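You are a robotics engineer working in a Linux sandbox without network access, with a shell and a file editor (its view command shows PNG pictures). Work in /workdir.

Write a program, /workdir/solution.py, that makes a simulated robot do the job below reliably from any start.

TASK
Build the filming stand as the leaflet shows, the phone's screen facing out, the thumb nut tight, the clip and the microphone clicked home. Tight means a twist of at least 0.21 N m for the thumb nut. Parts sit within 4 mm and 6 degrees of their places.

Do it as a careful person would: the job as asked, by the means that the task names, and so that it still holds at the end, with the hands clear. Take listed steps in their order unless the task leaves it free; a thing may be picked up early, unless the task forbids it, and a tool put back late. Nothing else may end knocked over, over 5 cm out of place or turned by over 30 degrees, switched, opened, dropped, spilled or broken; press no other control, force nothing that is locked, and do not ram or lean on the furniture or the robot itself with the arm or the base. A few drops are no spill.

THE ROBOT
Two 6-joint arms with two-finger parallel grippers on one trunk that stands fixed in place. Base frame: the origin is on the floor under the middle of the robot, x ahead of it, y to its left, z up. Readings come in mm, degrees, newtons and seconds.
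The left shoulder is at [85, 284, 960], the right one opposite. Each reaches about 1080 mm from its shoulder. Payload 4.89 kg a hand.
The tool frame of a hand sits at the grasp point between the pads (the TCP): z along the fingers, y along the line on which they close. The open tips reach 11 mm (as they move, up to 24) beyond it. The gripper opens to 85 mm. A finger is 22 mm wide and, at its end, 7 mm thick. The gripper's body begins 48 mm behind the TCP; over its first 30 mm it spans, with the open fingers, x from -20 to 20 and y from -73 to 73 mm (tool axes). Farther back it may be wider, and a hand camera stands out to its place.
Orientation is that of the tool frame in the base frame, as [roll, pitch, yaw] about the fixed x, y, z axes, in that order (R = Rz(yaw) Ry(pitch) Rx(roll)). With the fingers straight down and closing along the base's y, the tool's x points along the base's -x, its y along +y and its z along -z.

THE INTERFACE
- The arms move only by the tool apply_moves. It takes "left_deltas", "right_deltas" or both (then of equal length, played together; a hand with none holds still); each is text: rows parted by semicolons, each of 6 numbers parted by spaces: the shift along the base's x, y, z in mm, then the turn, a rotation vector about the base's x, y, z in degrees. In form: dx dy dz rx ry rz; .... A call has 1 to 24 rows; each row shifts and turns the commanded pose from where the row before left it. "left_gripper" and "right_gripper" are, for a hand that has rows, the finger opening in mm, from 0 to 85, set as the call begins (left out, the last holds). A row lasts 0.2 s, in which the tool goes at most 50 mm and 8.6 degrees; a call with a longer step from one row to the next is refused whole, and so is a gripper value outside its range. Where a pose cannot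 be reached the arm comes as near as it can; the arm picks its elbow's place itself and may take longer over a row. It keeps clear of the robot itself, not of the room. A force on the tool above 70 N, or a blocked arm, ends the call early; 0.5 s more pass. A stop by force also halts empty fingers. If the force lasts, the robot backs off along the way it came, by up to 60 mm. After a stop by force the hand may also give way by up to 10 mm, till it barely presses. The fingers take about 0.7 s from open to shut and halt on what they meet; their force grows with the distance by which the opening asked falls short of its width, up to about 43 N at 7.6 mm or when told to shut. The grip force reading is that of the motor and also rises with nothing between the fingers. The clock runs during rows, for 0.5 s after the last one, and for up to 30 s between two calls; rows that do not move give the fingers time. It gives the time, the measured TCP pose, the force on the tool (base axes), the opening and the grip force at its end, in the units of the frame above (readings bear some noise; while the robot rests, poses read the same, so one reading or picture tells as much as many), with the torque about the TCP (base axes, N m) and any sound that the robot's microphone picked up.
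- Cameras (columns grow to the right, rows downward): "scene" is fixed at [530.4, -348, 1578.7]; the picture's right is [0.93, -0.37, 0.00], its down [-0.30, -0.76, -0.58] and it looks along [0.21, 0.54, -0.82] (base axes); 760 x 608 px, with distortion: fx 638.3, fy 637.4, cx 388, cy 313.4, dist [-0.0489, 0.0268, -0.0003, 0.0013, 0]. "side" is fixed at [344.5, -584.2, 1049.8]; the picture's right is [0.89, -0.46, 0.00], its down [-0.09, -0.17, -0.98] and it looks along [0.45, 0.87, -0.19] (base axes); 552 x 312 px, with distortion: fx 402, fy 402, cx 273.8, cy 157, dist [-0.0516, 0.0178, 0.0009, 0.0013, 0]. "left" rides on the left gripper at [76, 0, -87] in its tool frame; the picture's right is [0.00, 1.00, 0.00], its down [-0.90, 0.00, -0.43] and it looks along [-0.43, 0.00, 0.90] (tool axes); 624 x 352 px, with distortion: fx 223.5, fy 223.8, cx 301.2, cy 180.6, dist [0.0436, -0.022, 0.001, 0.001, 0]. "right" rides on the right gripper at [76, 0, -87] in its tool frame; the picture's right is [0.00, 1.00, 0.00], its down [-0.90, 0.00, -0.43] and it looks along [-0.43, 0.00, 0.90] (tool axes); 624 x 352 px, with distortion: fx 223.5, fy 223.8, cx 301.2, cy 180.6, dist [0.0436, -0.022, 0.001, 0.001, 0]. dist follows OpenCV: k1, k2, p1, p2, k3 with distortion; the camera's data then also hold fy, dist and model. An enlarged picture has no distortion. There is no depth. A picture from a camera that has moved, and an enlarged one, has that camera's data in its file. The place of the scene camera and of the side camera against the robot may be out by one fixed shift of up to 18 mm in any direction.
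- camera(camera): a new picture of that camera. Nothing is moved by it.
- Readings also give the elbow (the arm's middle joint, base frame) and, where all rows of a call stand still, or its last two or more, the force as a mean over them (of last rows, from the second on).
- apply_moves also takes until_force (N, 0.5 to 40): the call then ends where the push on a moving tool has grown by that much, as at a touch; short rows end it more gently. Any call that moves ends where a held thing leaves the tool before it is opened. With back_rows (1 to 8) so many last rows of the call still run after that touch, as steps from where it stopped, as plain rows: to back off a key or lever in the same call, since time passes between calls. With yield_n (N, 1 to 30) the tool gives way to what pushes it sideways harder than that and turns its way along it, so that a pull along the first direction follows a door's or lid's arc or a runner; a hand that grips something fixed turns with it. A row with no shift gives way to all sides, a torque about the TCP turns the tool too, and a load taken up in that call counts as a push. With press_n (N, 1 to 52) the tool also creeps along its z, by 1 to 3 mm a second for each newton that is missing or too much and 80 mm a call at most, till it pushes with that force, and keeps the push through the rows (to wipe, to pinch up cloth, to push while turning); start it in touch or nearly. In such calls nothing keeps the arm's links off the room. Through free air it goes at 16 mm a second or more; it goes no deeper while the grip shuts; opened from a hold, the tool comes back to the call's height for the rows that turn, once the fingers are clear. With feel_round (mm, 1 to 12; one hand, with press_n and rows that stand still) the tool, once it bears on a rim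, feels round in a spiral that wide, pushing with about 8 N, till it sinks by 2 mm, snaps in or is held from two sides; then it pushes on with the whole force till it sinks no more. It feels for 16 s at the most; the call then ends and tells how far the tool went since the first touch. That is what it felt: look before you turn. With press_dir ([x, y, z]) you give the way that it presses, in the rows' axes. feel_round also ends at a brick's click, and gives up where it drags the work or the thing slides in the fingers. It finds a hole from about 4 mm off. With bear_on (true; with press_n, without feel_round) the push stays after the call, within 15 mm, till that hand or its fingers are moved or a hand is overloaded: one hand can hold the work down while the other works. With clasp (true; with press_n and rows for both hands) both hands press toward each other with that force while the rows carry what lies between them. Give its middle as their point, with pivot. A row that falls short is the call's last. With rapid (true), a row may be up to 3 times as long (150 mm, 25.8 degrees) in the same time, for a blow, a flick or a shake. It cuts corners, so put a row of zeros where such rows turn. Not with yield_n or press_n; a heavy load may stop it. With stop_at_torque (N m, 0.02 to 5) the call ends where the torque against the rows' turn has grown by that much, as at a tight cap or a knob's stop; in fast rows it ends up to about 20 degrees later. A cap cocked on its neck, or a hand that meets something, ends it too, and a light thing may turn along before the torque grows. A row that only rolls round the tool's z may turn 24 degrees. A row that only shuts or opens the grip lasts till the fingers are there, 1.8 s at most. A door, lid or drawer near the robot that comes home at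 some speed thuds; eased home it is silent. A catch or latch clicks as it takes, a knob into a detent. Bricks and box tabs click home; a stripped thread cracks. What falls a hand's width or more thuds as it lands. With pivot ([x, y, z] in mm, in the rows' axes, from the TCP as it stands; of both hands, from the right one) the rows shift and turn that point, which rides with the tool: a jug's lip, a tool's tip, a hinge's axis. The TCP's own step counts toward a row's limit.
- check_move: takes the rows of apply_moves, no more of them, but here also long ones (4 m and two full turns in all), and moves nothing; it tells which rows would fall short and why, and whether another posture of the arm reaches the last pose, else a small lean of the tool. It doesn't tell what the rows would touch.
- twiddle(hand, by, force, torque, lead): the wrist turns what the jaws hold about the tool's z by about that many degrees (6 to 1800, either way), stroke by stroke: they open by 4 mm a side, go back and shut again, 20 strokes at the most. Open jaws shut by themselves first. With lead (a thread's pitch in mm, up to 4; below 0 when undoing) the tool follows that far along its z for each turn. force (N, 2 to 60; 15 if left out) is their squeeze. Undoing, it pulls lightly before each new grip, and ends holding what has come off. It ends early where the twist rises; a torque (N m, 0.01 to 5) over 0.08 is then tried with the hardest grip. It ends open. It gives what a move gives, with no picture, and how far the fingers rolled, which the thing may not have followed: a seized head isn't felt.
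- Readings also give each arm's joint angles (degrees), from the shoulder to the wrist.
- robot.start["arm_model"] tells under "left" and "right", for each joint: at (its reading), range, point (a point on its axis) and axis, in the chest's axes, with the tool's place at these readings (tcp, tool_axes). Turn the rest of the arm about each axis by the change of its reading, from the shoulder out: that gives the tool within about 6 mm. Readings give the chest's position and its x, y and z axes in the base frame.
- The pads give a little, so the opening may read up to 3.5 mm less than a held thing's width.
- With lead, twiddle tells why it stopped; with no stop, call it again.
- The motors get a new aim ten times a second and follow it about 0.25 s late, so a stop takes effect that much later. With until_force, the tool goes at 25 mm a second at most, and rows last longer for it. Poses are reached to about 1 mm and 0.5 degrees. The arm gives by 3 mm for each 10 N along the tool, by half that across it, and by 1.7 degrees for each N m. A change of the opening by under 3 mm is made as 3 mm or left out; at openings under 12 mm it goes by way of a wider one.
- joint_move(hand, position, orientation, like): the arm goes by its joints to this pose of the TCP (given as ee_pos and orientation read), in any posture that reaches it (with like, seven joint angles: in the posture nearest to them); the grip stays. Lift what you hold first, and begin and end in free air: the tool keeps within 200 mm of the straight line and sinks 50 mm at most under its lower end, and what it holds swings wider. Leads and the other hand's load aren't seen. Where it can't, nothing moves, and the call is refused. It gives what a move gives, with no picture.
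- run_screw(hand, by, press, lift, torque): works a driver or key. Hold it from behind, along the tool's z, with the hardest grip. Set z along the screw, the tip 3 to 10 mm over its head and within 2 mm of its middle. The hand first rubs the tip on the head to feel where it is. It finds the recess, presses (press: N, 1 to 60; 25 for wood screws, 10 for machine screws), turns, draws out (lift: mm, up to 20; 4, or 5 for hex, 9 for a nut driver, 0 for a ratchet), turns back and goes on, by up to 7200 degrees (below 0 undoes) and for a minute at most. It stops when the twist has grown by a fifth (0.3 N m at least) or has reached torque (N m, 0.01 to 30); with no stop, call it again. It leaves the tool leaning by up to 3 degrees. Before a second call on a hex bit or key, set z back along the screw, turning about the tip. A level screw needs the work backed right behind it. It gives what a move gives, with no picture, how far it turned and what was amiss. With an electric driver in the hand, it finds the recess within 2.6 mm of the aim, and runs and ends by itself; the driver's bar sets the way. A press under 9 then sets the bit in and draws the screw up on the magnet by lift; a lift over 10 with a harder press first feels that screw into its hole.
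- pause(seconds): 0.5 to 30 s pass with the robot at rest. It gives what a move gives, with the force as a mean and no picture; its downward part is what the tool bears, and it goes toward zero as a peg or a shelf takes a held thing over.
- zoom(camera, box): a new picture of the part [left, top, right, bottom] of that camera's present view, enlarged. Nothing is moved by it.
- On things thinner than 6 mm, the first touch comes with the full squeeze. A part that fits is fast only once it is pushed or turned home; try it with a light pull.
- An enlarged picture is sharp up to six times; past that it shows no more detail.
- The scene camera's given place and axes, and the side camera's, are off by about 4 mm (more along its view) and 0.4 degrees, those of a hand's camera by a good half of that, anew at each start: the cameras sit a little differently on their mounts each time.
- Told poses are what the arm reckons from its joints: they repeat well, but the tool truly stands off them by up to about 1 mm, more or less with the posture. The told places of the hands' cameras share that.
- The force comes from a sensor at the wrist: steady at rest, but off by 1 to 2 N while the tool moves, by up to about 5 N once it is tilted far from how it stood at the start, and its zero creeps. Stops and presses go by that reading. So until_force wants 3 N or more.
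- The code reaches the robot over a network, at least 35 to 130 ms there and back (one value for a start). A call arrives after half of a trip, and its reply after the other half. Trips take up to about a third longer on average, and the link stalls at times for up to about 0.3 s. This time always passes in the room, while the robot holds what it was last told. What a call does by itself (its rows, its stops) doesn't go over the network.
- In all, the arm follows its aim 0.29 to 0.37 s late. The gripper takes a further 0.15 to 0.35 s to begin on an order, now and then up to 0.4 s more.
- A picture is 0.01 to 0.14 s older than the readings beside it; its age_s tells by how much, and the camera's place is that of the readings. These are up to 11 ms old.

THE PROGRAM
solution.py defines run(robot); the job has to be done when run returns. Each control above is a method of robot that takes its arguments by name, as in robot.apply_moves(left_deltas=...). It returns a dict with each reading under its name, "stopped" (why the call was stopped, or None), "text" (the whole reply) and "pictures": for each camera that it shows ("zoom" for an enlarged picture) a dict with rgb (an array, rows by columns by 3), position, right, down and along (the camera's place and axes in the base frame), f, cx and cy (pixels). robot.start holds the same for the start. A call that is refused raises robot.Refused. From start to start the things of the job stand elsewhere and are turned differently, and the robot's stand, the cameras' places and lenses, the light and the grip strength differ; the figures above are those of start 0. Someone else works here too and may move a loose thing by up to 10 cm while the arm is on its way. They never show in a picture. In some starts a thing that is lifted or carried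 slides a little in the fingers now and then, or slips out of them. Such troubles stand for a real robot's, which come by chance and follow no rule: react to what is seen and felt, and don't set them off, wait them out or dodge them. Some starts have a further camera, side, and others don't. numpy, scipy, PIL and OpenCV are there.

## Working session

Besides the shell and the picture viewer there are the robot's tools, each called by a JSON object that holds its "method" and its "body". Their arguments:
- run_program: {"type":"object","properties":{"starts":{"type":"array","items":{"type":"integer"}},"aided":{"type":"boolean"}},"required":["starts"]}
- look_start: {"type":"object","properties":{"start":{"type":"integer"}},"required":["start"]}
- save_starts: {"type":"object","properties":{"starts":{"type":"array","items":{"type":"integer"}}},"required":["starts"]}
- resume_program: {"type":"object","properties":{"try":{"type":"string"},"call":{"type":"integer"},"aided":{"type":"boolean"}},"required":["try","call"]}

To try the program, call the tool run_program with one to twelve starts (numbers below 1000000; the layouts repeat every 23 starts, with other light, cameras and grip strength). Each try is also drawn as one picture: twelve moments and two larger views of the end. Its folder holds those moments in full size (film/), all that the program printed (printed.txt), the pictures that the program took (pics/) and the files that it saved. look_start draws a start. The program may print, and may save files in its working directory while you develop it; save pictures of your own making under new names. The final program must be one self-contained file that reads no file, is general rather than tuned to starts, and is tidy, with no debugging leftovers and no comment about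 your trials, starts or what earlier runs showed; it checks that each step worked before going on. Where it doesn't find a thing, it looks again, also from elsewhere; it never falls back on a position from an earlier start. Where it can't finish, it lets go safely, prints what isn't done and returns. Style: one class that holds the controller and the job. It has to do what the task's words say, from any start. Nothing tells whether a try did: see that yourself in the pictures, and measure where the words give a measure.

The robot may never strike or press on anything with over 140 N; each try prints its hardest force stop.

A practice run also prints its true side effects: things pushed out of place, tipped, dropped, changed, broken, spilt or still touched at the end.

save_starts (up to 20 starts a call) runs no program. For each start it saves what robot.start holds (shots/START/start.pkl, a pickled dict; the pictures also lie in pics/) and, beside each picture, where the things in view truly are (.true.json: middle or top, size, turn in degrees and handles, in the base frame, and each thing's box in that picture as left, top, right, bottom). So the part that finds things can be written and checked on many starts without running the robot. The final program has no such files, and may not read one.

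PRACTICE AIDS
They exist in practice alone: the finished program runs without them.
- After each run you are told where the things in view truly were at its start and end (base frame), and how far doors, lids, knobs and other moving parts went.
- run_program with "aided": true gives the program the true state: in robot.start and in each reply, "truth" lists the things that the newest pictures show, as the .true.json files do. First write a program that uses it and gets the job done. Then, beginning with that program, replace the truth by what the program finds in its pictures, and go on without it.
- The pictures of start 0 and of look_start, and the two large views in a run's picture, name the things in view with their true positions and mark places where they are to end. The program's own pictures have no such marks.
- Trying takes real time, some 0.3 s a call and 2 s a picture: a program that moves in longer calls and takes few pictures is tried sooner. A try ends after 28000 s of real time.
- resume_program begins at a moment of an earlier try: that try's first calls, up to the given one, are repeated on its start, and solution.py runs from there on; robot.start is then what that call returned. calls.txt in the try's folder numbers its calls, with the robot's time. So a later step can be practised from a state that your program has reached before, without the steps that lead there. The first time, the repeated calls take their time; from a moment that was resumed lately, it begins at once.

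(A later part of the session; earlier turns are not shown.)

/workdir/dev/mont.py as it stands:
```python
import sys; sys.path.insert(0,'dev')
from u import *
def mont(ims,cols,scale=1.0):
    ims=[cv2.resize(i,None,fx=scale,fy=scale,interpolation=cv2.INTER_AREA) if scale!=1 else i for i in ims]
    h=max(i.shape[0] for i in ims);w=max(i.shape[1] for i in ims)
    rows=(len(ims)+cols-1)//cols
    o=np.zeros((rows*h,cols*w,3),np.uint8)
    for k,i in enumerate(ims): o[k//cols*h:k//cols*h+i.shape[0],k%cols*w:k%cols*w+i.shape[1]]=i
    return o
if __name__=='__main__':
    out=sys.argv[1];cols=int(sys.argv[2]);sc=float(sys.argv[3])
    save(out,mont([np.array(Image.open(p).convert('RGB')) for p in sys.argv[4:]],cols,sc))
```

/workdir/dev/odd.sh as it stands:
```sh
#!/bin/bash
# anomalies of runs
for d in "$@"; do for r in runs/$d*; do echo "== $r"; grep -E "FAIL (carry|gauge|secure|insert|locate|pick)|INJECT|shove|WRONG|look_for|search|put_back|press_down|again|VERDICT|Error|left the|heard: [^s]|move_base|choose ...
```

{"method": "run_program", "body": {"starts": [53,54,56,57,58,59,60,61,62,63,64,67]}}

```text
start 53: the program ran to its end; ended at 941 s after 503 calls; force stops 0; side effects: none; picture: runs/031_start53/film.png
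truly, at the start (base frame, mm): filming stand base middle [612.0, -630.0, 775.0], turned 162.0 degrees; power bank middle [346.0, -636.0, 770.0], turned 170.0 degrees; stand pole middle [544.0, -435.0, 812.0], turned 137.0 degrees; cross bar middle [656.0, -436.0, 757.0], turned -43.0 degrees; phone cradle middle [494.0, -787.0, 794.0], turned 40.0 degrees; phone middle [389.0, -741.0, 781.0], turned -121.0 degrees; video light middle [729.0, -316.0, 777.0], turned -101.0 degrees; light battery middle [807.0, -441.0, 768.0], turned -38.0 degrees; warm filter middle [422.0, -761.0, 777.0], turned -121.0 degrees; foam windscreen middle [848.0, -390.0, 763.0], turned -110.0 degrees; thumb nut middle [433.0, -539.0, 748.0], turned -17.0 degrees; phone clip middle [510.0, -515.0, 748.0], turned -30.0 degrees; microphone middle [888.0, -233.0, 752.0], turned 178.0 degrees; door lever middle [609.0, 200.0, 1021.0], turned to -0.0 degrees (shut 0.0, open 40.0); slotted wooden rest middle [406.0, -751.0, 751.0], turned -121.0 degrees; cheese waffle middle [214.0, -796.0, 789.0]
truly, at the end (base frame, mm): filming stand base middle [612.0, -630.0, 775.0], turned 162.0 degrees; power bank middle [623.0, -597.0, 786.0], turned 162.0 degrees; stand pole middle [602.0, -658.0, 828.0], turned 162.0 degrees; cross bar middle [610.0, -635.0, 893.0], turned 162.0 degrees; phone cradle middle [617.0, -613.0, 942.0], turned 162.0 degrees; phone middle [617.0, -612.0, 947.0], turned 162.0 degrees; video light middle [494.0, -625.0, 925.0], turned 162.0 degrees; light battery middle [490.0, -639.0, 938.0], turned 162.0 degrees; warm filter middle [500.0, -606.0, 941.0], turned 162.0 degrees; foam windscreen middle [711.0, -694.0, 966.0], turned 93.0 degrees; thumb nut middle [602.0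, -658.0, 896.0], turned 150.0 degrees; phone clip middle [616.0, -616.0, 991.0], turned 163.0 degrees; microphone middle [711.0, -694.0, 930.0], turned -96.0 degrees; door middle [404.0, 404.0, 999.0], turned to 0.0 degrees (shut 0.0, open 100.0); door lever middle [609.0, 200.0, 1021.0], turned to -0.0 degrees (shut 0.0, open 40.0)
truly, parts that move: door lever turns from 0 (shut) to 40 (open) degrees: -0 at the start, -0 to -0 on the way, -0 at the end; door turns from 0 (shut) to 100 (open) degrees: 0 at the start, 0 to 0 on the way, 0 at the end
mounted 12 calls 503 real 1606 cpu 226

start 54: the program ran to its end; ended at 1120 s after 568 calls; force stops 0; side effects: none; picture: runs/031_start54/film.png
truly, at the start (base frame, mm): filming stand base middle [902.0, 109.0, 775.0], turned -91.0 degrees; power bank middle [883.0, -51.0, 770.0], turned -53.0 degrees; stand pole middle [1035.0, 119.0, 812.0], turned -158.0 degrees; cross bar middle [889.0, 260.0, 757.0], turned 0.0 degrees; phone cradle middle [1001.0, -167.0, 794.0], turned 166.0 degrees; phone middle [749.0, -142.0, 781.0], turned -77.0 degrees; video light middle [779.0, 363.0, 777.0], turned 139.0 degrees; light battery middle [1074.0, 487.0, 768.0], turned -167.0 degrees; warm filter middle [786.0, -133.0, 777.0], turned -77.0 degrees; foam windscreen middle [913.0, 484.0, 763.0], turned -54.0 degrees; thumb nut middle [762.0, 19.0, 748.0], turned 2.0 degrees; phone clip middle [697.0, 342.0, 748.0], turned -96.0 degrees; microphone middle [714.0, 481.0, 752.0], turned 155.0 degrees; door lever middle [339.0, 672.0, 1021.0], turned to -0.0 degrees (shut 0.0, open 40.0); cheese waffle middle [764.0, -377.0, 789.0]; sausage patty middle [780.0, -507.0, 759.0], turned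 -90.0 degrees
truly, at the end (base frame, mm): filming stand base middle [823.0, 128.0, 775.0], turned -91.0 degrees; power bank middle [787.0, 128.0, 786.0], turned 89.0 degrees; stand pole middle [852.0, 127.0, 828.0], turned 89.0 degrees; cross bar middle [827.0, 127.0, 893.0], turned -92.0 degrees; phone cradle middle [804.0, 127.0, 942.0], turned -92.0 degrees; phone middle [804.0, 127.0, 947.0], turned -91.0 degrees; video light middle [851.0, 13.0, 925.0], turned -91.0 degrees; light battery middle [864.0, 12.0, 938.0], turned -91.0 degrees; warm filter middle [830.0, 13.0, 941.0], turned -91.0 degrees; foam windscreen middle [855.0, 241.0, 966.0], turned -100.0 degrees; thumb nut middle [852.0, 127.0, 897.0], turned -25.0 degrees; phone clip middle [807.0, 127.0, 991.0], turned -91.0 degrees; microphone middle [855.0, 240.0, 931.0], turned 162.0 degrees; cheese waffle middle [764.0, -377.0, 789.0]; door lever middle [339.0, 672.0, 1021.0], turned to -0.0 degrees (shut 0.0, open 40.0); cheese waffle middle [764.0, -311.0, 789.0]
truly, parts that move: door lever turns from 0 (shut) to 40 (open) degrees: -0 at the start, -0 to -0 on the way, -0 at the end
mounted 12 calls 568 real 1866 cpu 288

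start 56: the program ran to its end; ended at 909 s after 465 calls; force stops 0; side effects: none; picture: runs/031_start56/film.png
truly, at the start (base frame, mm): filming stand base middle [515.0, -587.0, 775.0], turned 131.0 degrees; power bank middle [514.0, -849.0, 770.0], turned 31.0 degrees; stand pole middle [901.0, -409.0, 812.0], turned 81.0 degrees; cross bar middle [648.0, -427.0, 757.0], turned -15.0 degrees; phone cradle middle [465.0, -804.0, 794.0], turned -143.0 degrees; phone middle [369.0, -746.0, 781.0], turned -131.0 degrees; video light middle [926.0, -263.0, 777.0], turned 141.0 degrees; light battery middle [815.0, -552.0, 768.0], turned -152.0 degrees; warm filter middle [398.0, -771.0, 777.0], turned -131.0 degrees; foam windscreen middle [854.0, -349.0, 763.0], turned -89.0 degrees; thumb nut middle [372.0, -651.0, 748.0], turned 82.0 degrees; phone clip middle [696.0, -715.0, 748.0], turned -9.0 degrees; microphone middle [792.0, -160.0, 752.0], turned 66.0 degrees; cheese waffle middle [168.0, -842.0, 789.0]; cheese waffle middle [214.0, -796.0, 789.0]; door lever middle [609.0, 200.0, 1021.0], turned to -0.0 degrees (shut 0.0, open 40.0)
truly, at the end (base frame, mm): filming stand base middle [515.0, -587.0, 775.0], turned 131.0 degrees; power bank middle [543.0, -564.0, 786.0], turned 131.0 degrees; stand pole middle [492.0, -606.0, 828.0], turned -51.0 degrees; cross bar middle [511.0, -591.0, 893.0], turned 129.0 degrees; phone cradle middle [529.0, -576.0, 942.0], turned 129.0 degrees; phone middle [529.0, -576.0, 947.0], turned 129.0 degrees; video light middle [419.0, -518.0, 925.0], turned 129.0 degrees; light battery middle [408.0, -527.0, 938.0], turned 129.0 degrees; warm filter middle [436.0, -506.0, 941.0], turned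 129.0 degrees; foam windscreen middle [563.0, -695.0, 966.0], turned -107.0 degrees; thumb nut middle [492.0, -606.0, 896.0], turned 137.0 degrees; phone clip middle [526.0, -578.0, 992.0], turned 130.0 degrees; microphone middle [563.0, -695.0, 930.0], turned -100.0 degrees; door middle [404.0, 404.0, 999.0], turned to 0.0 degrees (shut 0.0, open 100.0); door lever middle [609.0, 200.0, 1021.0], turned to -0.0 degrees (shut 0.0, open 40.0); slotted wooden rest middle [384.0, -759.0, 751.0], turned -131.0 degrees
truly, parts that move: door lever turns from 0 (shut) to 40 (open) degrees: -0 at the start, -0 to -0 on the way, -0 at the end; door turns from 0 (shut) to 100 (open) degrees: 0 at the start, 0 to 0 on the way, 0 at the end
mounted 12 calls 465 real 1570 cpu 224

start 57: the program ran to its end; ended at 1033 s after 551 calls; force stops 0; side effects: none; picture: runs/031_start57/film.png
truly, at the start (base frame, mm): filming stand base middle [865.0, 64.0, 775.0], turned -93.0 degrees; power bank middle [1012.0, 110.0, 770.0], turned 81.0 degrees; stand pole middle [797.0, 470.0, 812.0], turned 84.0 degrees; cross bar middle [859.0, 241.0, 757.0], turned 174.0 degrees; phone cradle middle [962.0, -119.0, 794.0], turned -99.0 degrees; phone middle [788.0, -172.0, 781.0], turned -75.0 degrees; video light middle [939.0, 392.0, 777.0], turned -121.0 degrees; light battery middle [859.0, 433.0, 768.0], turned 37.0 degrees; warm filter middle [825.0, -162.0, 777.0], turned -75.0 degrees; foam windscreen middle [717.0, 455.0, 763.0], turned -58.0 degrees; thumb nut middle [1017.0, 27.0, 748.0], turned -176.0 degrees; phone clip middle [757.0, 392.0, 748.0], turned -115.0 degrees; microphone middle [851.0, 348.0, 752.0], turned -84.0 degrees; door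 lever middle [339.0, 672.0, 1021.0], turned to -0.0 degrees (shut 0.0, open 40.0); slotted wooden rest middle [807.0, -167.0, 751.0], turned -75.0 degrees; cheese waffle middle [764.0, -311.0, 789.0]
truly, at the end (base frame, mm): filming stand base middle [826.0, 85.0, 775.0], turned -106.0 degrees; power bank middle [792.0, 95.0, 786.0], turned 74.0 degrees; stand pole middle [855.0, 76.0, 828.0], turned -105.0 degrees; cross bar middle [831.0, 83.0, 893.0], turned -106.0 degrees; phone cradle middle [808.0, 90.0, 942.0], turned -106.0 degrees; phone middle [808.0, 91.0, 947.0], turned -106.0 degrees; video light middle [825.0, -33.0, 925.0], turned -106.0 degrees; light battery middle [838.0, -37.0, 938.0], turned -106.0 degrees; warm filter middle [805.0, -28.0, 941.0], turned -106.0 degrees; foam windscreen middle [886.0, 186.0, 966.0], turned -107.0 degrees; thumb nut middle [854.0, 76.0, 897.0], turned -42.0 degrees; phone clip middle [812.0, 89.0, 991.0], turned -106.0 degrees; microphone middle [886.0, 186.0, 930.0], turned 133.0 degrees; cheese waffle middle [764.0, -377.0, 789.0]; door lever middle [339.0, 672.0, 1021.0], turned to -0.0 degrees (shut 0.0, open 40.0); cheese waffle middle [764.0, -311.0, 789.0]
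truly, parts that move: door lever turns from 0 (shut) to 40 (open) degrees: -0 at the start, -0 to -0 on the way, -0 at the end
mounted 12 calls 551 real 1575 cpu 204

start 58: the program ran to its end; ended at 1165 s after 645 calls; force stops 0; side effects: none; picture: runs/031_start58/film.png
truly, at the start (base frame, mm): filming stand base middle [810.0, 131.0, 775.0], turned -11.0 degrees; power bank middle [725.0, -34.0, 770.0], turned 176.0 degrees; stand pole middle [925.0, 519.0, 812.0], turned 169.0 degrees; cross bar middle [800.0, 268.0, 757.0], turned -2.0 degrees; phone cradle middle [954.0, -45.0, 794.0], turned -108.0 degrees; phone middle [786.0, -173.0, 781.0], turned -58.0 degrees; video light middle [844.0, 479.0, 777.0], turned -107.0 degrees; light battery middle [918.0, 380.0, 768.0], turned 8.0 degrees; warm filter middle [818.0, -153.0, 777.0], turned -58.0 degrees; foam windscreen middle [658.0, 115.0, 763.0], turned 13.0 degrees; thumb nut middle [670.0, 185.0, 748.0], turned -110.0 degrees; phone clip middle [824.0, -10.0, 748.0], turned -25.0 degrees; microphone middle [751.0, 438.0, 752.0], turned 59.0 degrees; door lever middle [289.0, 672.0, 1021.0], turned to -0.0 degrees (shut 0.0, open 40.0); slotted wooden rest middle [802.0, -163.0, 751.0], turned -58.0 degrees; cheese waffle middle [714.0, -311.0, 789.0]
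truly, at the end (base frame, mm): filming stand base middle [800.0, 141.0, 775.0], turned 1.0 degrees; power bank middle [801.0, 106.0, 786.0], turned -178.0 degrees; stand pole middle [799.0, 171.0, 828.0], turned -179.0 degrees; cross bar middle [799.0, 146.0, 893.0], turned 0.0 degrees; phone cradle middle [800.0, 123.0, 942.0], turned 0.0 degrees; phone middle [801.0, 124.0, 947.0], turned 0.0 degrees; video light middle [913.0, 174.0, 924.0], turned 1.0 degrees; light battery middle [913.0, 188.0, 937.0], turned -180.0 degrees; warm filter middle [781.0, -94.0, 776.0], turned -59.0 degrees; foam windscreen middle [658.0, 115.0, 763.0], turned 13.0 degrees; thumb nut middle [799.0, 171.0, 897.0], turned 67.0 degrees; phone clip middle [800.0, 127.0, 992.0], turned 1.0 degrees; microphone middle [751.0, 438.0, 752.0], turned 59.0 degrees; cheese waffle middle [714.0, -377.0, 789.0]; cheese waffle middle [714.0, -311.0, 789.0]; door lever middle [289.0, 672.0, 1021.0], turned to -0.0 degrees (shut 0.0, open 40.0)
truly, parts that move: door lever turns from 0 (shut) to 40 (open) degrees: -0 at the start, -0 to -0 on the way, -0 at the end
Stopped: the filter is out of reach. Not mounted: filter, mic, foam
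mounted 9 calls 645 real 2979 cpu 1457

start 59: the program ran to its end; ended at 1079 s after 557 calls; force stops 0; side effects: none; picture: runs/031_start59/film.png
truly, at the start (base frame, mm): filming stand base middle [903.0, 94.0, 775.0], turned 32.0 degrees; power bank middle [711.0, -216.0, 770.0], turned -74.0 degrees; stand pole middle [755.0, 553.0, 812.0], turned -31.0 degrees; cross bar middle [793.0, 251.0, 757.0], turned 0.0 degrees; phone cradle middle [894.0, -117.0, 794.0], turned -93.0 degrees; phone middle [779.0, -147.0, 781.0], turned -81.0 degrees; video light middle [787.0, 387.0, 777.0], turned 137.0 degrees; light battery middle [699.0, 89.0, 768.0], turned -80.0 degrees; warm filter middle [817.0, -141.0, 777.0], turned -81.0 degrees; foam windscreen middle [968.0, 447.0, 763.0], turned 22.0 degrees; thumb nut middle [1013.0, -96.0, 748.0], turned -75.0 degrees; phone clip middle [756.0, -40.0, 748.0], turned 159.0 degrees; microphone middle [897.0, 365.0, 752.0], turned 58.0 degrees; door lever middle [289.0, 672.0, 1021.0], turned to -0.0 degrees (shut 0.0, open 40.0); slotted wooden rest middle [799.0, -144.0, 751.0], turned -81.0 degrees; cheese waffle middle [714.0, -311.0, 789.0]
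truly, at the end (base frame, mm): filming stand base middle [893.0, 115.0, 775.0], turned 32.0 degrees; power bank middle [912.0, 84.0, 786.0], turned 32.0 degrees; stand pole middle [877.0, 140.0, 828.0], turned -148.0 degrees; cross bar middle [891.0, 119.0, 893.0], turned 31.0 degrees; phone cradle middle [903.0, 99.0, 942.0], turned 31.0 degrees; phone middle [904.0, 99.0, 947.0], turned 31.0 degrees; video light middle [974.0, 201.0, 924.0], turned 31.0 degrees; light battery middle [967.0, 212.0, 938.0], turned -149.0 degrees; warm filter middle [985.0, 183.0, 940.0], turned 31.0 degrees; foam windscreen middle [781.0, 81.0, 966.0], turned -42.0 degrees; thumb nut middle [878.0, 140.0, 897.0], turned -33.0 degrees; phone clip middle [902.0, 102.0, 991.0], turned 32.0 degrees; microphone middle [781.0, 81.0, 931.0], turned -171.0 degrees; cheese waffle middle [714.0, -377.0, 789.0]; cheese waffle middle [714.0, -311.0, 789.0]; door lever middle [289.0, 672.0, 1021.0], turned to -0.0 degrees (shut 0.0, open 40.0)
truly, parts that move: door lever turns from 0 (shut) to 40 (open) degrees: -0 at the start, -0 to -0 on the way, -0 at the end
mounted 12 calls 557 real 1764 cpu 241

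start 60: the program ran to its end; ended at 1116 s after 577 calls; force stops 0; side effects: none; picture: runs/031_start60/film.png
truly, at the start (base frame, mm): filming stand base middle [872.0, 52.0, 775.0], turned -83.0 degrees; power bank middle [741.0, -21.0, 770.0], turned -94.0 degrees; stand pole middle [1025.0, 75.0, 812.0], turned 144.0 degrees; cross bar middle [837.0, 208.0, 757.0], turned 6.0 degrees; phone cradle middle [1030.0, -210.0, 794.0], turned 116.0 degrees; phone middle [786.0, -218.0, 781.0], turned -75.0 degrees; video light middle [887.0, 337.0, 777.0], turned -147.0 degrees; light battery middle [934.0, 464.0, 768.0], turned -4.0 degrees; warm filter middle [823.0, -208.0, 777.0], turned -75.0 degrees; foam windscreen middle [740.0, 312.0, 763.0], turned -85.0 degrees; thumb nut middle [907.0, -268.0, 748.0], turned 143.0 degrees; phone clip middle [803.0, -108.0, 748.0], turned 75.0 degrees; microphone middle [854.0, 459.0, 752.0], turned -71.0 degrees; slotted wooden rest middle [805.0, -213.0, 751.0], turned -75.0 degrees
truly, at the end (base frame, mm): filming stand base middle [831.0, 72.0, 775.0], turned 97.0 degrees; power bank middle [867.0, 78.0, 786.0], turned -83.0 degrees; stand pole middle [801.0, 69.0, 828.0], turned 97.0 degrees; cross bar middle [826.0, 72.0, 893.0], turned 96.0 degrees; phone cradle middle [849.0, 75.0, 942.0], turned 96.0 degrees; phone middle [850.0, 76.0, 947.0], turned 96.0 degrees; video light middle [786.0, 182.0, 925.0], turned 98.0 degrees; light battery middle [773.0, 180.0, 938.0], turned -82.0 degrees; warm filter middle [806.0, 185.0, 941.0], turned 97.0 degrees; foam windscreen middle [814.0, -44.0, 966.0], turned 7.0 degrees; thumb nut middle [801.0, 69.0, 897.0], turned -104.0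 degrees; phone clip middle [845.0, 74.0, 991.0], turned 95.0 degrees; microphone middle [814.0, -44.0, 931.0], turned -179.0 degrees
mounted 12 calls 577 real 1856 cpu 265

start 61: the program ran to its end; ended at 1066 s after 568 calls; force stops 0; side effects: none; picture: runs/031_start61/film.png
truly, at the start (base frame, mm): filming stand base middle [870.0, 102.0, 775.0], turned -85.0 degrees; power bank middle [700.0, -194.0, 770.0], turned -148.0 degrees; stand pole middle [1008.0, 131.0, 812.0], turned -98.0 degrees; cross bar middle [854.0, 276.0, 757.0], turned -3.0 degrees; phone cradle middle [1019.0, -107.0, 794.0], turned 85.0 degrees; phone middle [782.0, -142.0, 781.0], turned -86.0 degrees; video light middle [831.0, 487.0, 777.0], turned -14.0 degrees; light battery middle [750.0, 191.0, 768.0], turned -101.0 degrees; warm filter middle [820.0, -139.0, 777.0], turned -86.0 degrees; foam windscreen middle [733.0, 398.0, 763.0], turned -165.0 degrees; thumb nut middle [1006.0, 62.0, 748.0], turned 79.0 degrees; phone clip middle [797.0, -25.0, 748.0], turned -151.0 degrees; microphone middle [939.0, 370.0, 752.0], turned 5.0 degrees; door lever middle [339.0, 672.0, 1021.0], turned to -0.0 degrees (shut 0.0, open 40.0); slotted wooden rest middle [801.0, -140.0, 751.0], turned -86.0 degrees; cheese waffle middle [764.0, -311.0, 789.0]
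truly, at the end (base frame, mm): filming stand base middle [830.0, 112.0, 775.0], turned -97.0 degrees; power bank middle [795.0, 117.0, 786.0], turned 83.0 degrees; stand pole middle [860.0, 108.0, 828.0], turned -97.0 degrees; cross bar middle [835.0, 112.0, 893.0], turned -97.0 degrees; phone cradle middle [812.0, 114.0, 942.0], turned -97.0 degrees; phone middle [812.0, 114.0, 947.0], turned -97.0 degrees; video light middle [848.0, -5.0, 925.0], turned -97.0 degrees; light battery middle [861.0, -7.0, 938.0], turned -97.0 degrees; warm filter middle [827.0, -4.0, 941.0], turned -97.0 degrees; foam windscreen middle [874.0, 222.0, 966.0], turned 65.0 degrees; thumb nut middle [859.0, 108.0, 897.0], turned -142.0 degrees; phone clip middle [815.0, 114.0, 991.0], turned -97.0 degrees; microphone middle [873.0, 222.0, 930.0], turned 176.0 degrees; cheese waffle middle [764.0, -377.0, 789.0]; door lever middle [339.0, 672.0, 1021.0], turned to -0.0 degrees (shut 0.0, open 40.0); cheese waffle middle [764.0, -311.0, 789.0]
truly, parts that move: door lever turns from 0 (shut) to 40 (open) degrees: -0 at the start, -0 to -0 on the way, -0 at the end
mounted 12 calls 568 real 1717 cpu 241

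start 62: the program ran to its end; ended at 1212 s after 616 calls; force stops 0; side effects: none; picture: runs/031_start62/film.png
truly, at the start (base frame, mm): filming stand base middle [899.0, 22.0, 775.0], turned -8.0 degrees; power bank middle [682.0, -34.0, 770.0], turned 93.0 degrees; stand pole middle [912.0, 444.0, 812.0], turned -120.0 degrees; cross bar middle [818.0, 198.0, 757.0], turned -5.0 degrees; phone cradle middle [878.0, -178.0, 794.0], turned -72.0 degrees; phone middle [761.0, -200.0, 781.0], turned -96.0 degrees; video light middle [690.0, 469.0, 777.0], turned -85.0 degrees; light battery middle [693.0, 59.0, 768.0], turned -165.0 degrees; warm filter middle [799.0, -204.0, 777.0], turned -96.0 degrees; foam windscreen middle [914.0, 294.0, 763.0], turned -170.0 degrees; thumb nut middle [737.0, -69.0, 748.0], turned 77.0 degrees; phone clip middle [769.0, 311.0, 748.0], turned -178.0 degrees; microphone middle [796.0, 405.0, 752.0], turned 69.0 degrees; door lever middle [289.0, 622.0, 1021.0], turned to -0.0 degrees (shut 0.0, open 40.0); slotted wooden rest middle [781.0, -202.0, 751.0], turned -96.0 degrees; cheese waffle middle [714.0, -361.0, 789.0]
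truly, at the end (base frame, mm): filming stand base middle [799.0, 22.0, 775.0], turned 42.0 degrees; power bank middle [824.0, -5.0, 786.0], turned -138.0 degrees; stand pole middle [780.0, 44.0, 828.0], turned -138.0 degrees; cross bar middle [796.0, 26.0, 893.0], turned 42.0 degrees; phone cradle middle [812.0, 8.0, 942.0], turned 43.0 degrees; phone middle [812.0, 8.0, 947.0], turned 43.0 degrees; video light middle [863.0, 122.0, 925.0], turned 42.0 degrees; light battery middle [854.0, 132.0, 938.0], turned -138.0 degrees; warm filter middle [878.0, 107.0, 941.0], turned 42.0 degrees; foam windscreen middle [695.0, -33.0, 966.0], turned -149.0 degrees; thumb nut middle [780.0, 44.0, 897.0], turned -11.0 degrees; phone clip middle [810.0, 11.0, 991.0], turned 43.0 degrees; microphone middle [695.0, -32.0, 930.0], turned 141.0 degrees
truly, parts that move: door lever turns from 0 (shut) to 40 (open) degrees: -0 at the start, -0 to -0 on the way, -0 at the end
mounted 12 calls 616 real 1986 cpu 343

start 63: the program ran to its end; ended at 1049 s after 544 calls; force stops 0; side effects: none; picture: runs/031_start63/film.png
truly, at the start (base frame, mm): filming stand base middle [891.0, 56.0, 775.0], turned 15.0 degrees; power bank middle [660.0, -38.0, 770.0], turned -58.0 degrees; stand pole middle [722.0, 122.0, 812.0], turned 7.0 degrees; cross bar middle [834.0, 260.0, 757.0], turned -160.0 degrees; phone cradle middle [875.0, -148.0, 794.0], turned -88.0 degrees; phone middle [747.0, -127.0, 781.0], turned -92.0 degrees; video light middle [1035.0, 403.0, 777.0], turned 120.0 degrees; light battery middle [678.0, 417.0, 768.0], turned 139.0 degrees; warm filter middle [785.0, -128.0, 777.0], turned -92.0 degrees; foam windscreen middle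 [844.0, 443.0, 763.0], turned -37.0 degrees; thumb nut middle [717.0, 50.0, 748.0], turned 98.0 degrees; phone clip middle [659.0, 195.0, 748.0], turned -154.0 degrees; microphone middle [709.0, 530.0, 752.0], turned 130.0 degrees; door lever middle [289.0, 672.0, 1021.0], turned to -0.0 degrees (shut 0.0, open 40.0); slotted wooden rest middle [767.0, -127.0, 751.0], turned -92.0 degrees; cheese waffle middle [714.0, -311.0, 789.0]
truly, at the end (base frame, mm): filming stand base middle [862.0, 76.0, 775.0], turned 14.0 degrees; power bank middle [871.0, 42.0, 786.0], turned 14.0 degrees; stand pole middle [855.0, 105.0, 828.0], turned 14.0 degrees; cross bar middle [861.0, 81.0, 893.0], turned 14.0 degrees; phone cradle middle [867.0, 58.0, 942.0], turned 15.0 degrees; phone middle [868.0, 58.0, 947.0], turned 15.0 degrees; video light middle [965.0, 135.0, 925.0], turned 15.0 degrees; light battery middle [961.0, 148.0, 938.0], turned 15.0 degrees; warm filter middle [970.0, 115.0, 941.0], turned 15.0 degrees; foam windscreen middle [744.0, 77.0, 966.0], turned -107.0 degrees; thumb nut middle [855.0, 105.0, 897.0], turned -44.0 degrees; phone clip middle [866.0, 62.0, 991.0], turned 15.0 degrees; microphone middle [745.0, 77.0, 930.0], turned -144.0 degrees; cheese waffle middle [714.0, -377.0, 789.0]; cheese waffle middle [714.0, -311.0, 789.0]; door lever middle [289.0, 672.0, 1021.0], turned to -0.0 degrees (shut 0.0, open 40.0)
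truly, parts that move: door lever turns from 0 (shut) to 40 (open) degrees: -0 at the start, -0 to -0 on the way, -0 at the end
mounted 12 calls 544 real 1723 cpu 236

start 64: the program ran to its end; ended at 1140 s after 643 calls; force stops 0; side effects: none; picture: runs/031_start64/film.png
truly, at the start (base frame, mm): filming stand base middle [829.0, 88.0, 775.0], turned -95.0 degrees; power bank middle [697.0, 81.0, 770.0], turned 106.0 degrees; stand pole middle [664.0, 166.0, 812.0], turned 19.0 degrees; cross bar middle [789.0, 247.0, 757.0], turned 1.0 degrees; phone cradle middle [943.0, 17.0, 794.0], turned 93.0 degrees; phone middle [749.0, -163.0, 781.0], turned -83.0 degrees; video light middle [710.0, 430.0, 777.0], turned -78.0 degrees; light battery middle [963.0, 273.0, 768.0], turned 151.0 degrees; warm filter middle [787.0, -158.0, 777.0], turned -83.0 degrees; foam windscreen middle [963.0, 515.0, 763.0], turned -73.0 degrees; thumb nut middle [973.0, -141.0, 748.0], turned 16.0 degrees; phone clip middle [816.0, 324.0, 748.0], turned 159.0 degrees; microphone middle [921.0, 376.0, 752.0], turned 8.0 degrees; door lever middle [289.0, 672.0, 1021.0], turned to -0.0 degrees (shut 0.0, open 40.0); slotted wooden rest middle [769.0, -160.0, 751.0], turned -83.0 degrees; cheese waffle middle [714.0, -311.0, 789.0]
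truly, at the end (base frame, mm): filming stand base middle [819.0, 88.0, 775.0], turned -95.0 degrees; power bank middle [783.0, 91.0, 786.0], turned -95.0 degrees; stand pole middle [849.0, 85.0, 828.0], turned -95.0 degrees; cross bar middle [824.0, 88.0, 893.0], turned -96.0 degrees; phone cradle middle [800.0, 90.0, 942.0], turned -95.0 degrees; phone middle [800.0, 91.0, 947.0], turned -95.0 degrees; video light middle [839.0, -28.0, 925.0], turned -95.0 degrees; light battery middle [854.0, -29.0, 938.0], turned 85.0 degrees; warm filter middle [818.0, -26.0, 941.0], turned -95.0 degrees; foam windscreen middle [859.0, 199.0, 966.0], turned -116.0 degrees; thumb nut middle [848.0, 85.0, 897.0], turned -59.0 degrees; phone clip middle [804.0, 90.0, 991.0], turned -94.0 degrees; microphone middle [859.0, 199.0, 930.0], turned 154.0 degrees; cheese waffle middle [714.0, -377.0, 789.0]; cheese waffle middle [714.0, -311.0, 789.0]; sausage patty middle [730.0, -507.0, 759.0], turned -90.0 degrees
truly, parts that move: door lever turns from 0 (shut) to 40 (open) degrees: -0 at the start, -0 to -0 on the way, -0 at the end
mounted 12 calls 643 real 1858 cpu 252

start 67: the program ran to its end; ended at 1108 s after 574 calls; force stops 0; side effects: none; picture: runs/031_start67/film.png
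truly, at the start (base frame, mm): filming stand base middle [886.0, 49.0, 775.0], turned 1.0 degrees; power bank middle [779.0, -183.0, 770.0], turned 2.0 degrees; stand pole middle [771.0, 396.0, 812.0], turned -2.0 degrees; cross bar middle [823.0, 225.0, 757.0], turned 9.0 degrees; phone cradle middle [976.0, -164.0, 794.0], turned -19.0 degrees; phone middle [688.0, -47.0, 781.0], turned -103.0 degrees; video light middle [719.0, 543.0, 777.0], turned -31.0 degrees; light battery middle [932.0, 435.0, 768.0], turned 164.0 degrees; warm filter middle [725.0, -55.0, 777.0], turned -103.0 degrees; foam windscreen middle [881.0, 514.0, 763.0], turned -135.0 degrees; thumb nut middle [709.0, 98.0, 748.0], turned 10.0 degrees; phone clip middle [789.0, 319.0, 748.0], turned 118.0 degrees; microphone middle [948.0, 356.0, 752.0], turned -121.0 degrees; slotted wooden rest middle [707.0, -51.0, 751.0], turned -103.0 degrees; door lever middle [289.0, 672.0, 1021.0], turned to -0.0 degrees (shut 0.0, open 40.0); cheese waffle middle [714.0, -311.0, 789.0]
truly, at the end (base frame, mm): filming stand base middle [867.0, 80.0, 775.0], turned 12.0 degrees; power bank middle [875.0, 45.0, 786.0], turned 13.0 degrees; stand pole middle [861.0, 109.0, 828.0], turned 13.0 degrees; cross bar middle [867.0, 85.0, 893.0], turned 14.0 degrees; phone cradle middle [872.0, 63.0, 942.0], turned 14.0 degrees; phone middle [873.0, 63.0, 947.0], turned 14.0 degrees; video light middle [971.0, 139.0, 925.0], turned 14.0 degrees; light battery middle [968.0, 152.0, 938.0], turned 14.0 degrees; warm filter middle [976.0, 118.0, 941.0], turned -166.0 degrees; foam windscreen middle [750.0, 82.0, 966.0], turned 133.0 degrees; thumb nut middle [861.0, 109.0, 897.0], turned 138.0 degrees; phone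 clip middle [872.0, 66.0, 992.0], turned 14.0 degrees; microphone middle [750.0, 82.0, 931.0], turned 156.0 degrees; door lever middle [289.0, 672.0, 1021.0], turned to -0.0 degrees (shut 0.0, open 40.0); cheese waffle middle [714.0, -377.0, 789.0]; cheese waffle middle [714.0, -311.0, 789.0]
truly, parts that move: door lever turns from 0 (shut) to 40 (open) degrees: -0 at the start, -0 to -0 on the way, -0 at the end
mounted 12 calls 574 real 1779 cpu 242
```

```bash
cd /workdir && dev/odd.sh 031 | grep -v "choose_site\|move_base\|carry <[a-z]* [a-z]* #[0-9]* \[" ; for r in runs/031_*; do echo $r $(grep -c "heard: snap" $r/log.txt) $(grep -c "rose to the torque" $r/log.txt); done; sed -n '/bring filter/,$p' runs/031_start58/log.txt | cut -c1-170
```

```text
== runs/031_start53
 349 1304  713   look_for filter [ 424.  -762.1  744. ]
 363 1322  721    search38 sightings filter 0.64 (array([ 423.9, -761.3,  745.7]), '') None
 368 1331  729    search39 confirm filter 0.69 (array([ 424.2, -761.4,  745.7]), '') None
 368 1331  729   FAIL locate right -> False 
 368 1331  729   FAIL pick_up <filter right #25 seat> -> False 
 368 1331  729  FAIL carry -> False 
 444 1504  855   press_down <mic right #30 seat>
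 494 1595  926   >> follow stopped in row 11 (right hand): the held thing left the tool
 494 1595  929   FAIL insert <foam right #24 seat> -> False 
== runs/031_start54
 403 1581  866   look_for filter [ 789.6 -134.2  745.6]
 418 1595  877    search42 sightings filter 0.59 (array([ 789.1, -138.3,  746. ]), '') None
 422 1600  883    search43 confirm filter 0.69 (array([ 788.8, -139.6,  746.1]), '') None
 422 1600  883   FAIL locate right -> False 
 422 1600  883   FAIL pick_up <filter right #28 seat> -> False 
 422 1600  883  FAIL carry -> False 
 557 1850 1099   >> follow stopped in row 17 (left hand): the held thing left the tool
 557 1850 1104   FAIL insert <foam left #22 seat> -> False 
== runs/031_start56
 454 1553  892   >> follow stopped in row 10 (right hand): the held thing left the tool
 454 1553  894   FAIL insert <foam right #24 seat> -> False 
== runs/031_start57
 140  705  234  >> grip stopped in row 1 (left hand): the held thing left the tool
 142  707  239  FAIL pick_up <nut left #18 [795.7 318.5]> -> False 
 142  707  239 FAIL carry -> False 
 159  727  258  FAIL pick_up <nut left #31 [795.7 318.5]> -> False 
 159  727  258 FAIL carry -> False 
 532 1523  993   >> grip stopped in row 4 (left hand): the held thing left the tool
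== runs/031_start58
 441 1512  890  shove filter
 450 1535  919   look_for filter [726.8  11.7 745.5]
 463 1552  925    search45 sightings filter 0.41 (array([570.9, 242. , 739.9]), '') None
 466 1556  932    search46 confirm filter 0.00  None
 476 1568  940    search47 sightings filter 0.38 (array([580.9, 242.4, 741.8]), '') None
 480 1573  947    search48 confirm filter 0.00  None
 489 1582  952    search49 sightings filter 0.45 (array([581.8, 199.1, 779.6]), '') None
 493 1587  959    search50 confirm filter 0.32 (array([543.3, 168.4, 741.7]), '') None
 502 1597  964    search51 sightings filter 0.40 (array([ 861.1, -590.3,  738.4]), '') None
 505 1602  972    search52 confirm filter 0.00  None
 514 1612  975    search53 sightings filter 0.42 (array([ 804.5, -475.4,  746.2]), '') None
 517 1618  983    search54 confirm filter 0.00  None
 527 1629  991    search55 sightings filter 0.45 (array([ 812.2, -487.8,  741.7]), '') None
 530 1634  998    search56 confirm filter 0.00  None
 539 1643 1002    search57 sightings filter 0.49 (array([ 796.1, -112.8,  746. ]), '') None
 544 1652 1008    search58 confirm filter 0.41 (array([ 797. , -114.5,  746. ]), '') None
 544 1656 1008  shove filter
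 553 1676 1040   look_for filter [739.7 -13.  745.1]
 567 1688 1047    search59 sightings filter 0.55 (array([ 691.1, -326.7,  744.6]), '') None
 570 1694 1053    search60 confirm filter 0.42 (array([ 720.4, -294.9,  741.4]), '') None
 579 1704 1059    search61 sightings filter 0.54 (array([ 721.4, -364. ,  741.6]), '') None
 582 1711 1067    search62 confirm filter 0.42 (array([ 745.5, -338. ,  740. ]), '') None
 591 1721 1071    search63 sightings filter 0.43 (array([ 835.5, -468. ,  767.1]), '') None
 595 1728 1080    search64 confirm filter 0.34 (array([ 699. , -497.7,  754.1]), '') None
 603 1736 1080    search65 sightings filter 0.45 (array([ 724.8, -331.4,  739.6]), '') None
 607 1741 1088    search66 confirm filter 0.40 (array([ 721.7, -331.6,  741.5]), '') None
 616 1751 1093    search67 sightings filter 0.45 (array([ 720.9, -329.5,  740.3]), '') None
 619 1757 1102    search68 confirm filter 0.45 (array([ 714. , -331.5,  742.8]), '') None
 628 1768 1107    search69 sightings filter 0.45 (array([ 702.5, -350.9,  739. ]), '') None
 631 1774 1116    search70 confirm filter 0.43 (array([ 714.9, -331. ,  742.4]), '') None
 640 1785 1119    search71 sightings filter 0.45 (array([ 676.3, -338.2,  763. ]), '') None
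 643 1791 1127    search72 confirm filter 0.35 (array([ 717.4, -364.5,  753.9]), '') None
 643 1792 1127  shove filter
== runs/031_start59
 547 1749 1060   >> follow stopped in row 14 (left hand): the held thing left the tool
 547 1749 1064   FAIL insert <foam left #27 seat> -> False 
== runs/031_start60
 285 1305  645   fit28 cradle lrs sup 0.38/1388 [ 0.   0.1 -0.1 -0.   0.2 -0.3]  
 293 1318  656   look_for filter [ 825.1 -207.6  745.6]
 307 1335  665    search30 sightings filter 0.64 (array([ 825.6, -205.9,  745.5]), '') None
 312 1345  673    search31 confirm filter 0.50 (array([ 824.8, -208.8,  745.7]), '') None
 312 1345  673   FAIL locate right -> False 
 312 1345  673   FAIL pick_up <clip right #29 seat> -> False 
 312 1345  673  FAIL carry -> False 
 327 1381  704   fit33 cradle lr sup 0.35/239 [ 1.7 -2.3 -0.5 -0.1  0.1  0.9]  
 454 1624  906    >> feel_round the right tool went since the first touch: [1.9, -1.6, -16.0] | stopped in row 6 (right hand): it sank and bears again
 557 1811 1075   >> grip stopped in row 4 (left hand): the held thing left the tool
== runs/031_start61
 544 1670 1023   >> grip stopped in row 4 (left hand): the held thing left the tool
== runs/031_start62
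 153  851  284  fit13 light ls sup 0.09/982 [-0.6  0.9 -0.  -0.  -0.  -0.1]  
 155  854  284  look_for light [691.2 469.6 740. ]
 169  986  293   search14 sightings light 0.55 (array([715.5, 421.9, 740. ]), '') None
 173 1011  330   search15 confirm light 0.54 (array([716.3, 421.9, 740. ]), '') None
 173 1011  330  FAIL locate left -> False 
 173 1011  330  FAIL pick_up <light left #12 [ 670.5 -238.2]> -> False 
 173 1011  330 FAIL carry -> False 
 575 1908 1141   >> grip stopped in row 4 (left hand): the held thing left the tool
 602 1960 1188   press_down <foam left #24 seat>
== runs/031_start63
 533 1706 1028   >> follow stopped in row 15 (left hand): the held thing left the tool
 533 1706 1032   FAIL insert <foam left #27 seat> -> False 
== runs/031_start64
  50  640   85   >> follow stopped in row 6 (left hand): the held thing left the tool
  54  645   96   look_for base [859.7  85.6 905.8]
  68  665  103    search2 sightings base 0.75 (array([832.4,  87.8, 740.2]), '') None
  73  674  112    search3 confirm base 0.66 (array([832.4,  87.8, 740. ]), '') None
  73  674  112  FAIL carry -> False 
 586 1745 1049   press_down <mic left #12 seat>
 634 1847 1124   >> follow stopped in row 16 (left hand): the held thing left the tool
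 634 1847 1128   FAIL insert <foam left #28 seat> -> False 
== runs/031_start67
 167  864  280  FAIL pick_up <light left #52 [724.9 149.3]> -> False 
 167  864  280 FAIL carry -> False 
 553 1733 1068   >> grip stopped in row 4 (left hand): the held thing left the tool
runs/031_start53 2 1
runs/031_start54 2 1
runs/031_start56 2 1
runs/031_start57 2 1
runs/031_start58 1 1
runs/031_start59 2 1
runs/031_start60 2 1
runs/031_start61 2 1
runs/031_start62 2 1
runs/031_start63 2 1
runs/031_start64 2 1
runs/031_start67 2 1
 441 1510  890 bring filter
 441 1512  890  make_room filter
 441 1512  890  FAIL make_room -> False 
 441 1512  890  shove filter
 445 1526  904   >> apply_moves follow stopped in row 6 (right hand): touch; the commanded pose now lies on the row's line, as far along as the tool got
 450 1535  919   look_for filter [726.8  11.7 745.5]
 463 1552  925    search45 sightings filter 0.41 (array([570.9, 242. , 739.9]), '') None
 466 1556  932    search46 confirm filter 0.00  None
 476 1568  940    search47 sightings filter 0.38 (array([580.9, 242.4, 741.8]), '') None
 480 1573  947    search48 confirm filter 0.00  None
 489 1582  952    search49 sightings filter 0.45 (array([581.8, 199.1, 779.6]), '') None
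 493 1587  959    search50 confirm filter 0.32 (array([543.3, 168.4, 741.7]), '') None
 502 1597  964    search51 sightings filter 0.40 (array([ 861.1, -590.3,  738.4]), '') None
 505 1602  972    search52 confirm filter 0.00  None
 514 1612  975    search53 sightings filter 0.42 (array([ 804.5, -475.4,  746.2]), '') None
 517 1618  983    search54 confirm filter 0.00  None
 527 1629  991    search55 sightings filter 0.45 (array([ 812.2, -487.8,  741.7]), '') None
 530 1634  998    search56 confirm filter 0.00  None
 539 1643 1002    search57 sightings filter 0.49 (array([ 796.1, -112.8,  746. ]), '') None
 544 1652 1008    search58 confirm filter 0.41 (array([ 797. , -114.5,  746. ]), '') None
 544 1656 1008  make_room filter
 544 1656 1008  FAIL make_room -> False 
 544 1656 1008  shove filter
 553 1676 1040   look_for filter [739.7 -13.  745.1]
 567 1688 1047    search59 sightings filter 0.55 (array([ 691.1, -326.7,  744.6]), '') None
 570 1694 1053    search60 confirm filter 0.42 (array([ 720.4, -294.9,  741.4]), '') None
 579 1704 1059    search61 sightings filter 0.54 (array([ 721.4, -364. ,  741.6]), '') None
 582 1711 1067    search62 confirm filter 0.42 (array([ 745.5, -338. ,  740. ]), '') None
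 591 1721 1071    search63 sightings filter 0.43 (array([ 835.5, -468. ,  767.1]), '') None
 595 1728 1080    search64 confirm filter 0.34 (array([ 699. , -497.7,  754.1]), '') None
 603 1736 1080    search65 sightings filter 0.45 (array([ 724.8, -331.4,  739.6]), '') None
 607 1741 1088    search66 confirm filter 0.40 (array([ 721.7, -331.6,  741.5]), '') None
 616 1751 1093    search67 sightings filter 0.45 (array([ 720.9, -329.5,  740.3]), '') None
 619 1757 1102    search68 confirm filter 0.45 (array([ 714. , -331.5,  742.8]), '') None
 628 1768 1107    search69 sightings filter 0.45 (array([ 702.5, -350.9,  739. ]), '') None
 631 1774 1116    search70 confirm filter 0.43 (array([ 714.9, -331. ,  742.4]), '') None
 640 1785 1119    search71 sightings filter 0.45 (array([ 676.3, -338.2,  763. ]), '') None
 643 1791 1127    search72 confirm filter 0.35 (array([ 717.4, -364.5,  753.9]), '') None
 643 1792 1127  make_room filter
 643 1792 1127  FAIL make_room -> False 
 643 1792 1127  shove filter
```

```bash
cd /workdir && cat dev/vis.py; ls runs/031_start58/*.pkl | grep state; grep -n "choose_site\|move_base" runs/031_start58/log.txt; cat dev/t34.py
```

```text
import sys; sys.path.insert(0,'/workdir/dev')
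import glob, pickle, time, numpy as np, cv2
from u import save, truth, SHORT
from mont import mont
np.set_printoptions(precision=2,suppress=True,linewidth=170)
for _f in sorted(glob.glob('/workdir/src/[a-z]_*.py')):
    exec(compile(open(_f).read(),_f,'exec'))
KEEP=True
def told(z): return frame(np.c_[z['right'],z['down'],z['along']],z['position'])
def toolof(z,h=None):
    h=h or z['cam'];r=z['read']
    return frame(Rotation.from_euler('xyz',r[h+'_orientation'],degrees=True).as_matrix(),r[h+'_ee_pos'])
def tpose(t,n=None):
    if n=='mic' and t['tilt']>45: return shift(*t['centre'])@turn('z',t['yaw'])@turn('y',95)@shift(0,0,-42)
    return shift(*t['centre'][:2],t['foot_top_z'][0])@turn('z',t['yaw'])
def draw(view,name,pose,up=1,im=None,col=(0,255,0),gain=1.0,crop=False,err=np.eye(4)):
    shape=SHAPES[name];pose=view.camera@inverse(view.camera@err)@pose
    if im is None: im=cv2.resize((255*(view.rgb/255.)**gain).astype(np.uint8),None,fx=up,fy=up,interpolation=cv2.INTER_CUBIC)
    i=visible(shape,place(inverse(pose),view.camera[:3,3]))
    P=place(pose,shape.point[i]);keep=unblocked(P,view.camera[:3,3],without(view.things,name))&in_sight(view,P)
    uv=(project(view,P[keep])[0]+0.5)*up-0.5
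    for u in uv.clip(-1e4,1e4): cv2.circle(im,tuple((u*16).astype(int)),11,col,-1,cv2.LINE_AA,4)
    if crop and len(uv):
        a=(uv.min(0)-15).clip(0).astype(int);b=(uv.max(0)+15).astype(int);im=im[a[1]:b[1],a[0]:b[0]]
    return im
def pack(ims,W=1900):
    rows=[[]];w=0
    for i in ims:
        if w+i.shape[1]>W and rows[-1]: rows.append([]);w=0
        rows[-1].append(i);w+=i.shape[1]
    H=sum(max(i.shape[0] for i in r) for r in rows);o=np.zeros((H,max(sum(i.shape[1] for i in r) for r in rows),3),np.uint8);y=0
    for r in rows:
        x=0
        for i in r: o[y:y+i.shape[0],x:x+i.shape[1]]=i;x+=i.shape[1]
        y+=max(i.shape[0] for i in r)
    return o
def slim(v): return dict(source=v.source,rgb=v.rgb,camera=v.camera,f=v.f,centre=v.centre,cover=v.cover.clip(0,6e4).astype(np.uint16),things=v.things)
def fat(d):
    if 'png' in d: d['rgb']=cv2.imdecode(d['png'],1)
    v=make_view(d['source'],dict(rgb=d['rgb'],f=d['f'],cx=d['centre'][0],cy=d['centre'][1]),d['camera'],np.zeros((0,3)),np.zeros(0),d['things']);v.cover=d['cover'];v.rgb=d['rgb'] if KEEP else None;return v
def survey_data(s):
    d=pickle.load(open(sorted(glob.glob(f'/workdir/runs/*_start{s}/survey.pkl'))[-1],'rb'))
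    for v in d['views']:
        c=v['cover'];c[:22]=0;c[-12:]=0;c[:,:14]=0;c[:,-32:]=0
    return [fat(v) for v in d['views']],d['table'],d['truth']
def load_state(path):
    b=StandBuilder.__new__(StandBuilder);b.__dict__.update(pickle.load(open(glob.glob('/workdir/runs/'+path)[0],'rb')));return b
def load_fit(path):
    d=pickle.load(open(path,'rb'));V=[fat(v) for v in d['views']]
    for v,w in zip(V,d['views']): v.white=w['white']
    d['views']=V;return d
def guesses_of(d): return [guess(g['name'],g['pose'],g['spread'],[d['views'][i] for i in g['views']],g['pivot']) for g in d['guesses']]
def survey(run):
    d=pickle.load(open(glob.glob(f'/workdir/runs/{run}/survey.pkl')[0],'rb'));s=int(run.split('start')[1])
    b=StandBuilder.__new__(StandBuilder);b.mount_errors=dict.fromkeys(AS_TOLD,np.eye(4));b.whites=dict.fromkeys(AS_TOLD,np.array([180.0,169,150]));b.things={};b.table=d['table'];b.mounted=[];b.clutter=UNSURVEYED
    return b,[fat(v) for v in d['views']],d['truth']
runs/031_start58/state_bank_54.pkl
runs/031_start58/state_bar_175.pkl
runs/031_start58/state_battery_411.pkl
runs/031_start58/state_clip_310.pkl
runs/031_start58/state_cradle_246.pkl
runs/031_start58/state_filter_441.pkl
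runs/031_start58/state_light_382.pkl
runs/031_start58/state_nut_211.pkl
runs/031_start58/state_phone_279.pkl
runs/031_start58/state_pole_89.pkl
4:  34  595   57  choose_site -> [2] 
5:  34  595   57 move_base [800.1 141.1 739.8] 
# offline planning from w2_<layout>.pkl
from vis import *
for s in map(int,sys.argv[1:]):
    b=StandBuilder.__new__(StandBuilder);b.__dict__.update(pickle.load(open(f'w2_{s}.pkl','rb')));b.mounted=[]
    b.setbacks={name: np.zeros((2, len(grips.pose))) for name, grips in GRIPS.items()}
    t=time.time();o=[]
    tk=lambda:{name: pick_options(name, b.things[name], b.obstacles(without(b.things, name))).cost for name in SEATS}
    o.append('%.1f'%b.site_cost(b.things,tk()))
    c=b.choose_site()
    if c:
        for n in c[1]: m=b.next_move(n,c[0]);b.things[n]=m.spot;o.append('clear '+n)
        m=b.base_move(c[0],b.things)[0];o.append('BASE %s %s %.0f'%(m.hand,(m.spot-b.things['base'])[:2,3].round(),(heading(m.spot)-heading(b.things['base'])+180)%360-180));b.things['base']=m.spot
        o.append('%.1f'%b.site_cost(b.things,tk()))
    o.append('%.0fs'%(time.time()-t))
    def do(n,early):
        for k in range(4):
            m=b.next_move(n)
            if m is None: o.append(n+' NONE');break
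            if m.spot is None:
                j=joints_for(m.hand,shift(z=SEATS[n][2]+20)@b.seat_of(n)@m.leave)
                if not early: o.append('%s %s%d/%d e%d'%(n[:4],m.hand[0],180-lean(b.things[n]@m.take)+.5,180-lean(b.seat_of(n)@m.leave)+.5,np.nan_to_num(j[2])))
                break
            o.append('[%s %s %d>%s%d]'%(n,m.hand[0],180-lean(b.things[n]@m.take)+.5,m.spot[:2,3].round().astype(int),lean(m.spot)));b.things[n]=m.spot
    for n in SEATS:
        if n=='bar':
            for p in list(SEATS)[3:]:
                if p not in SLOTS: do(p,True)
        do(n,False);b.things[n]=b.seat_of(n);b.mounted.append(n)
    print(s,'%.0fs'%(time.time()-t),'; '.join(o),flush=True)
```

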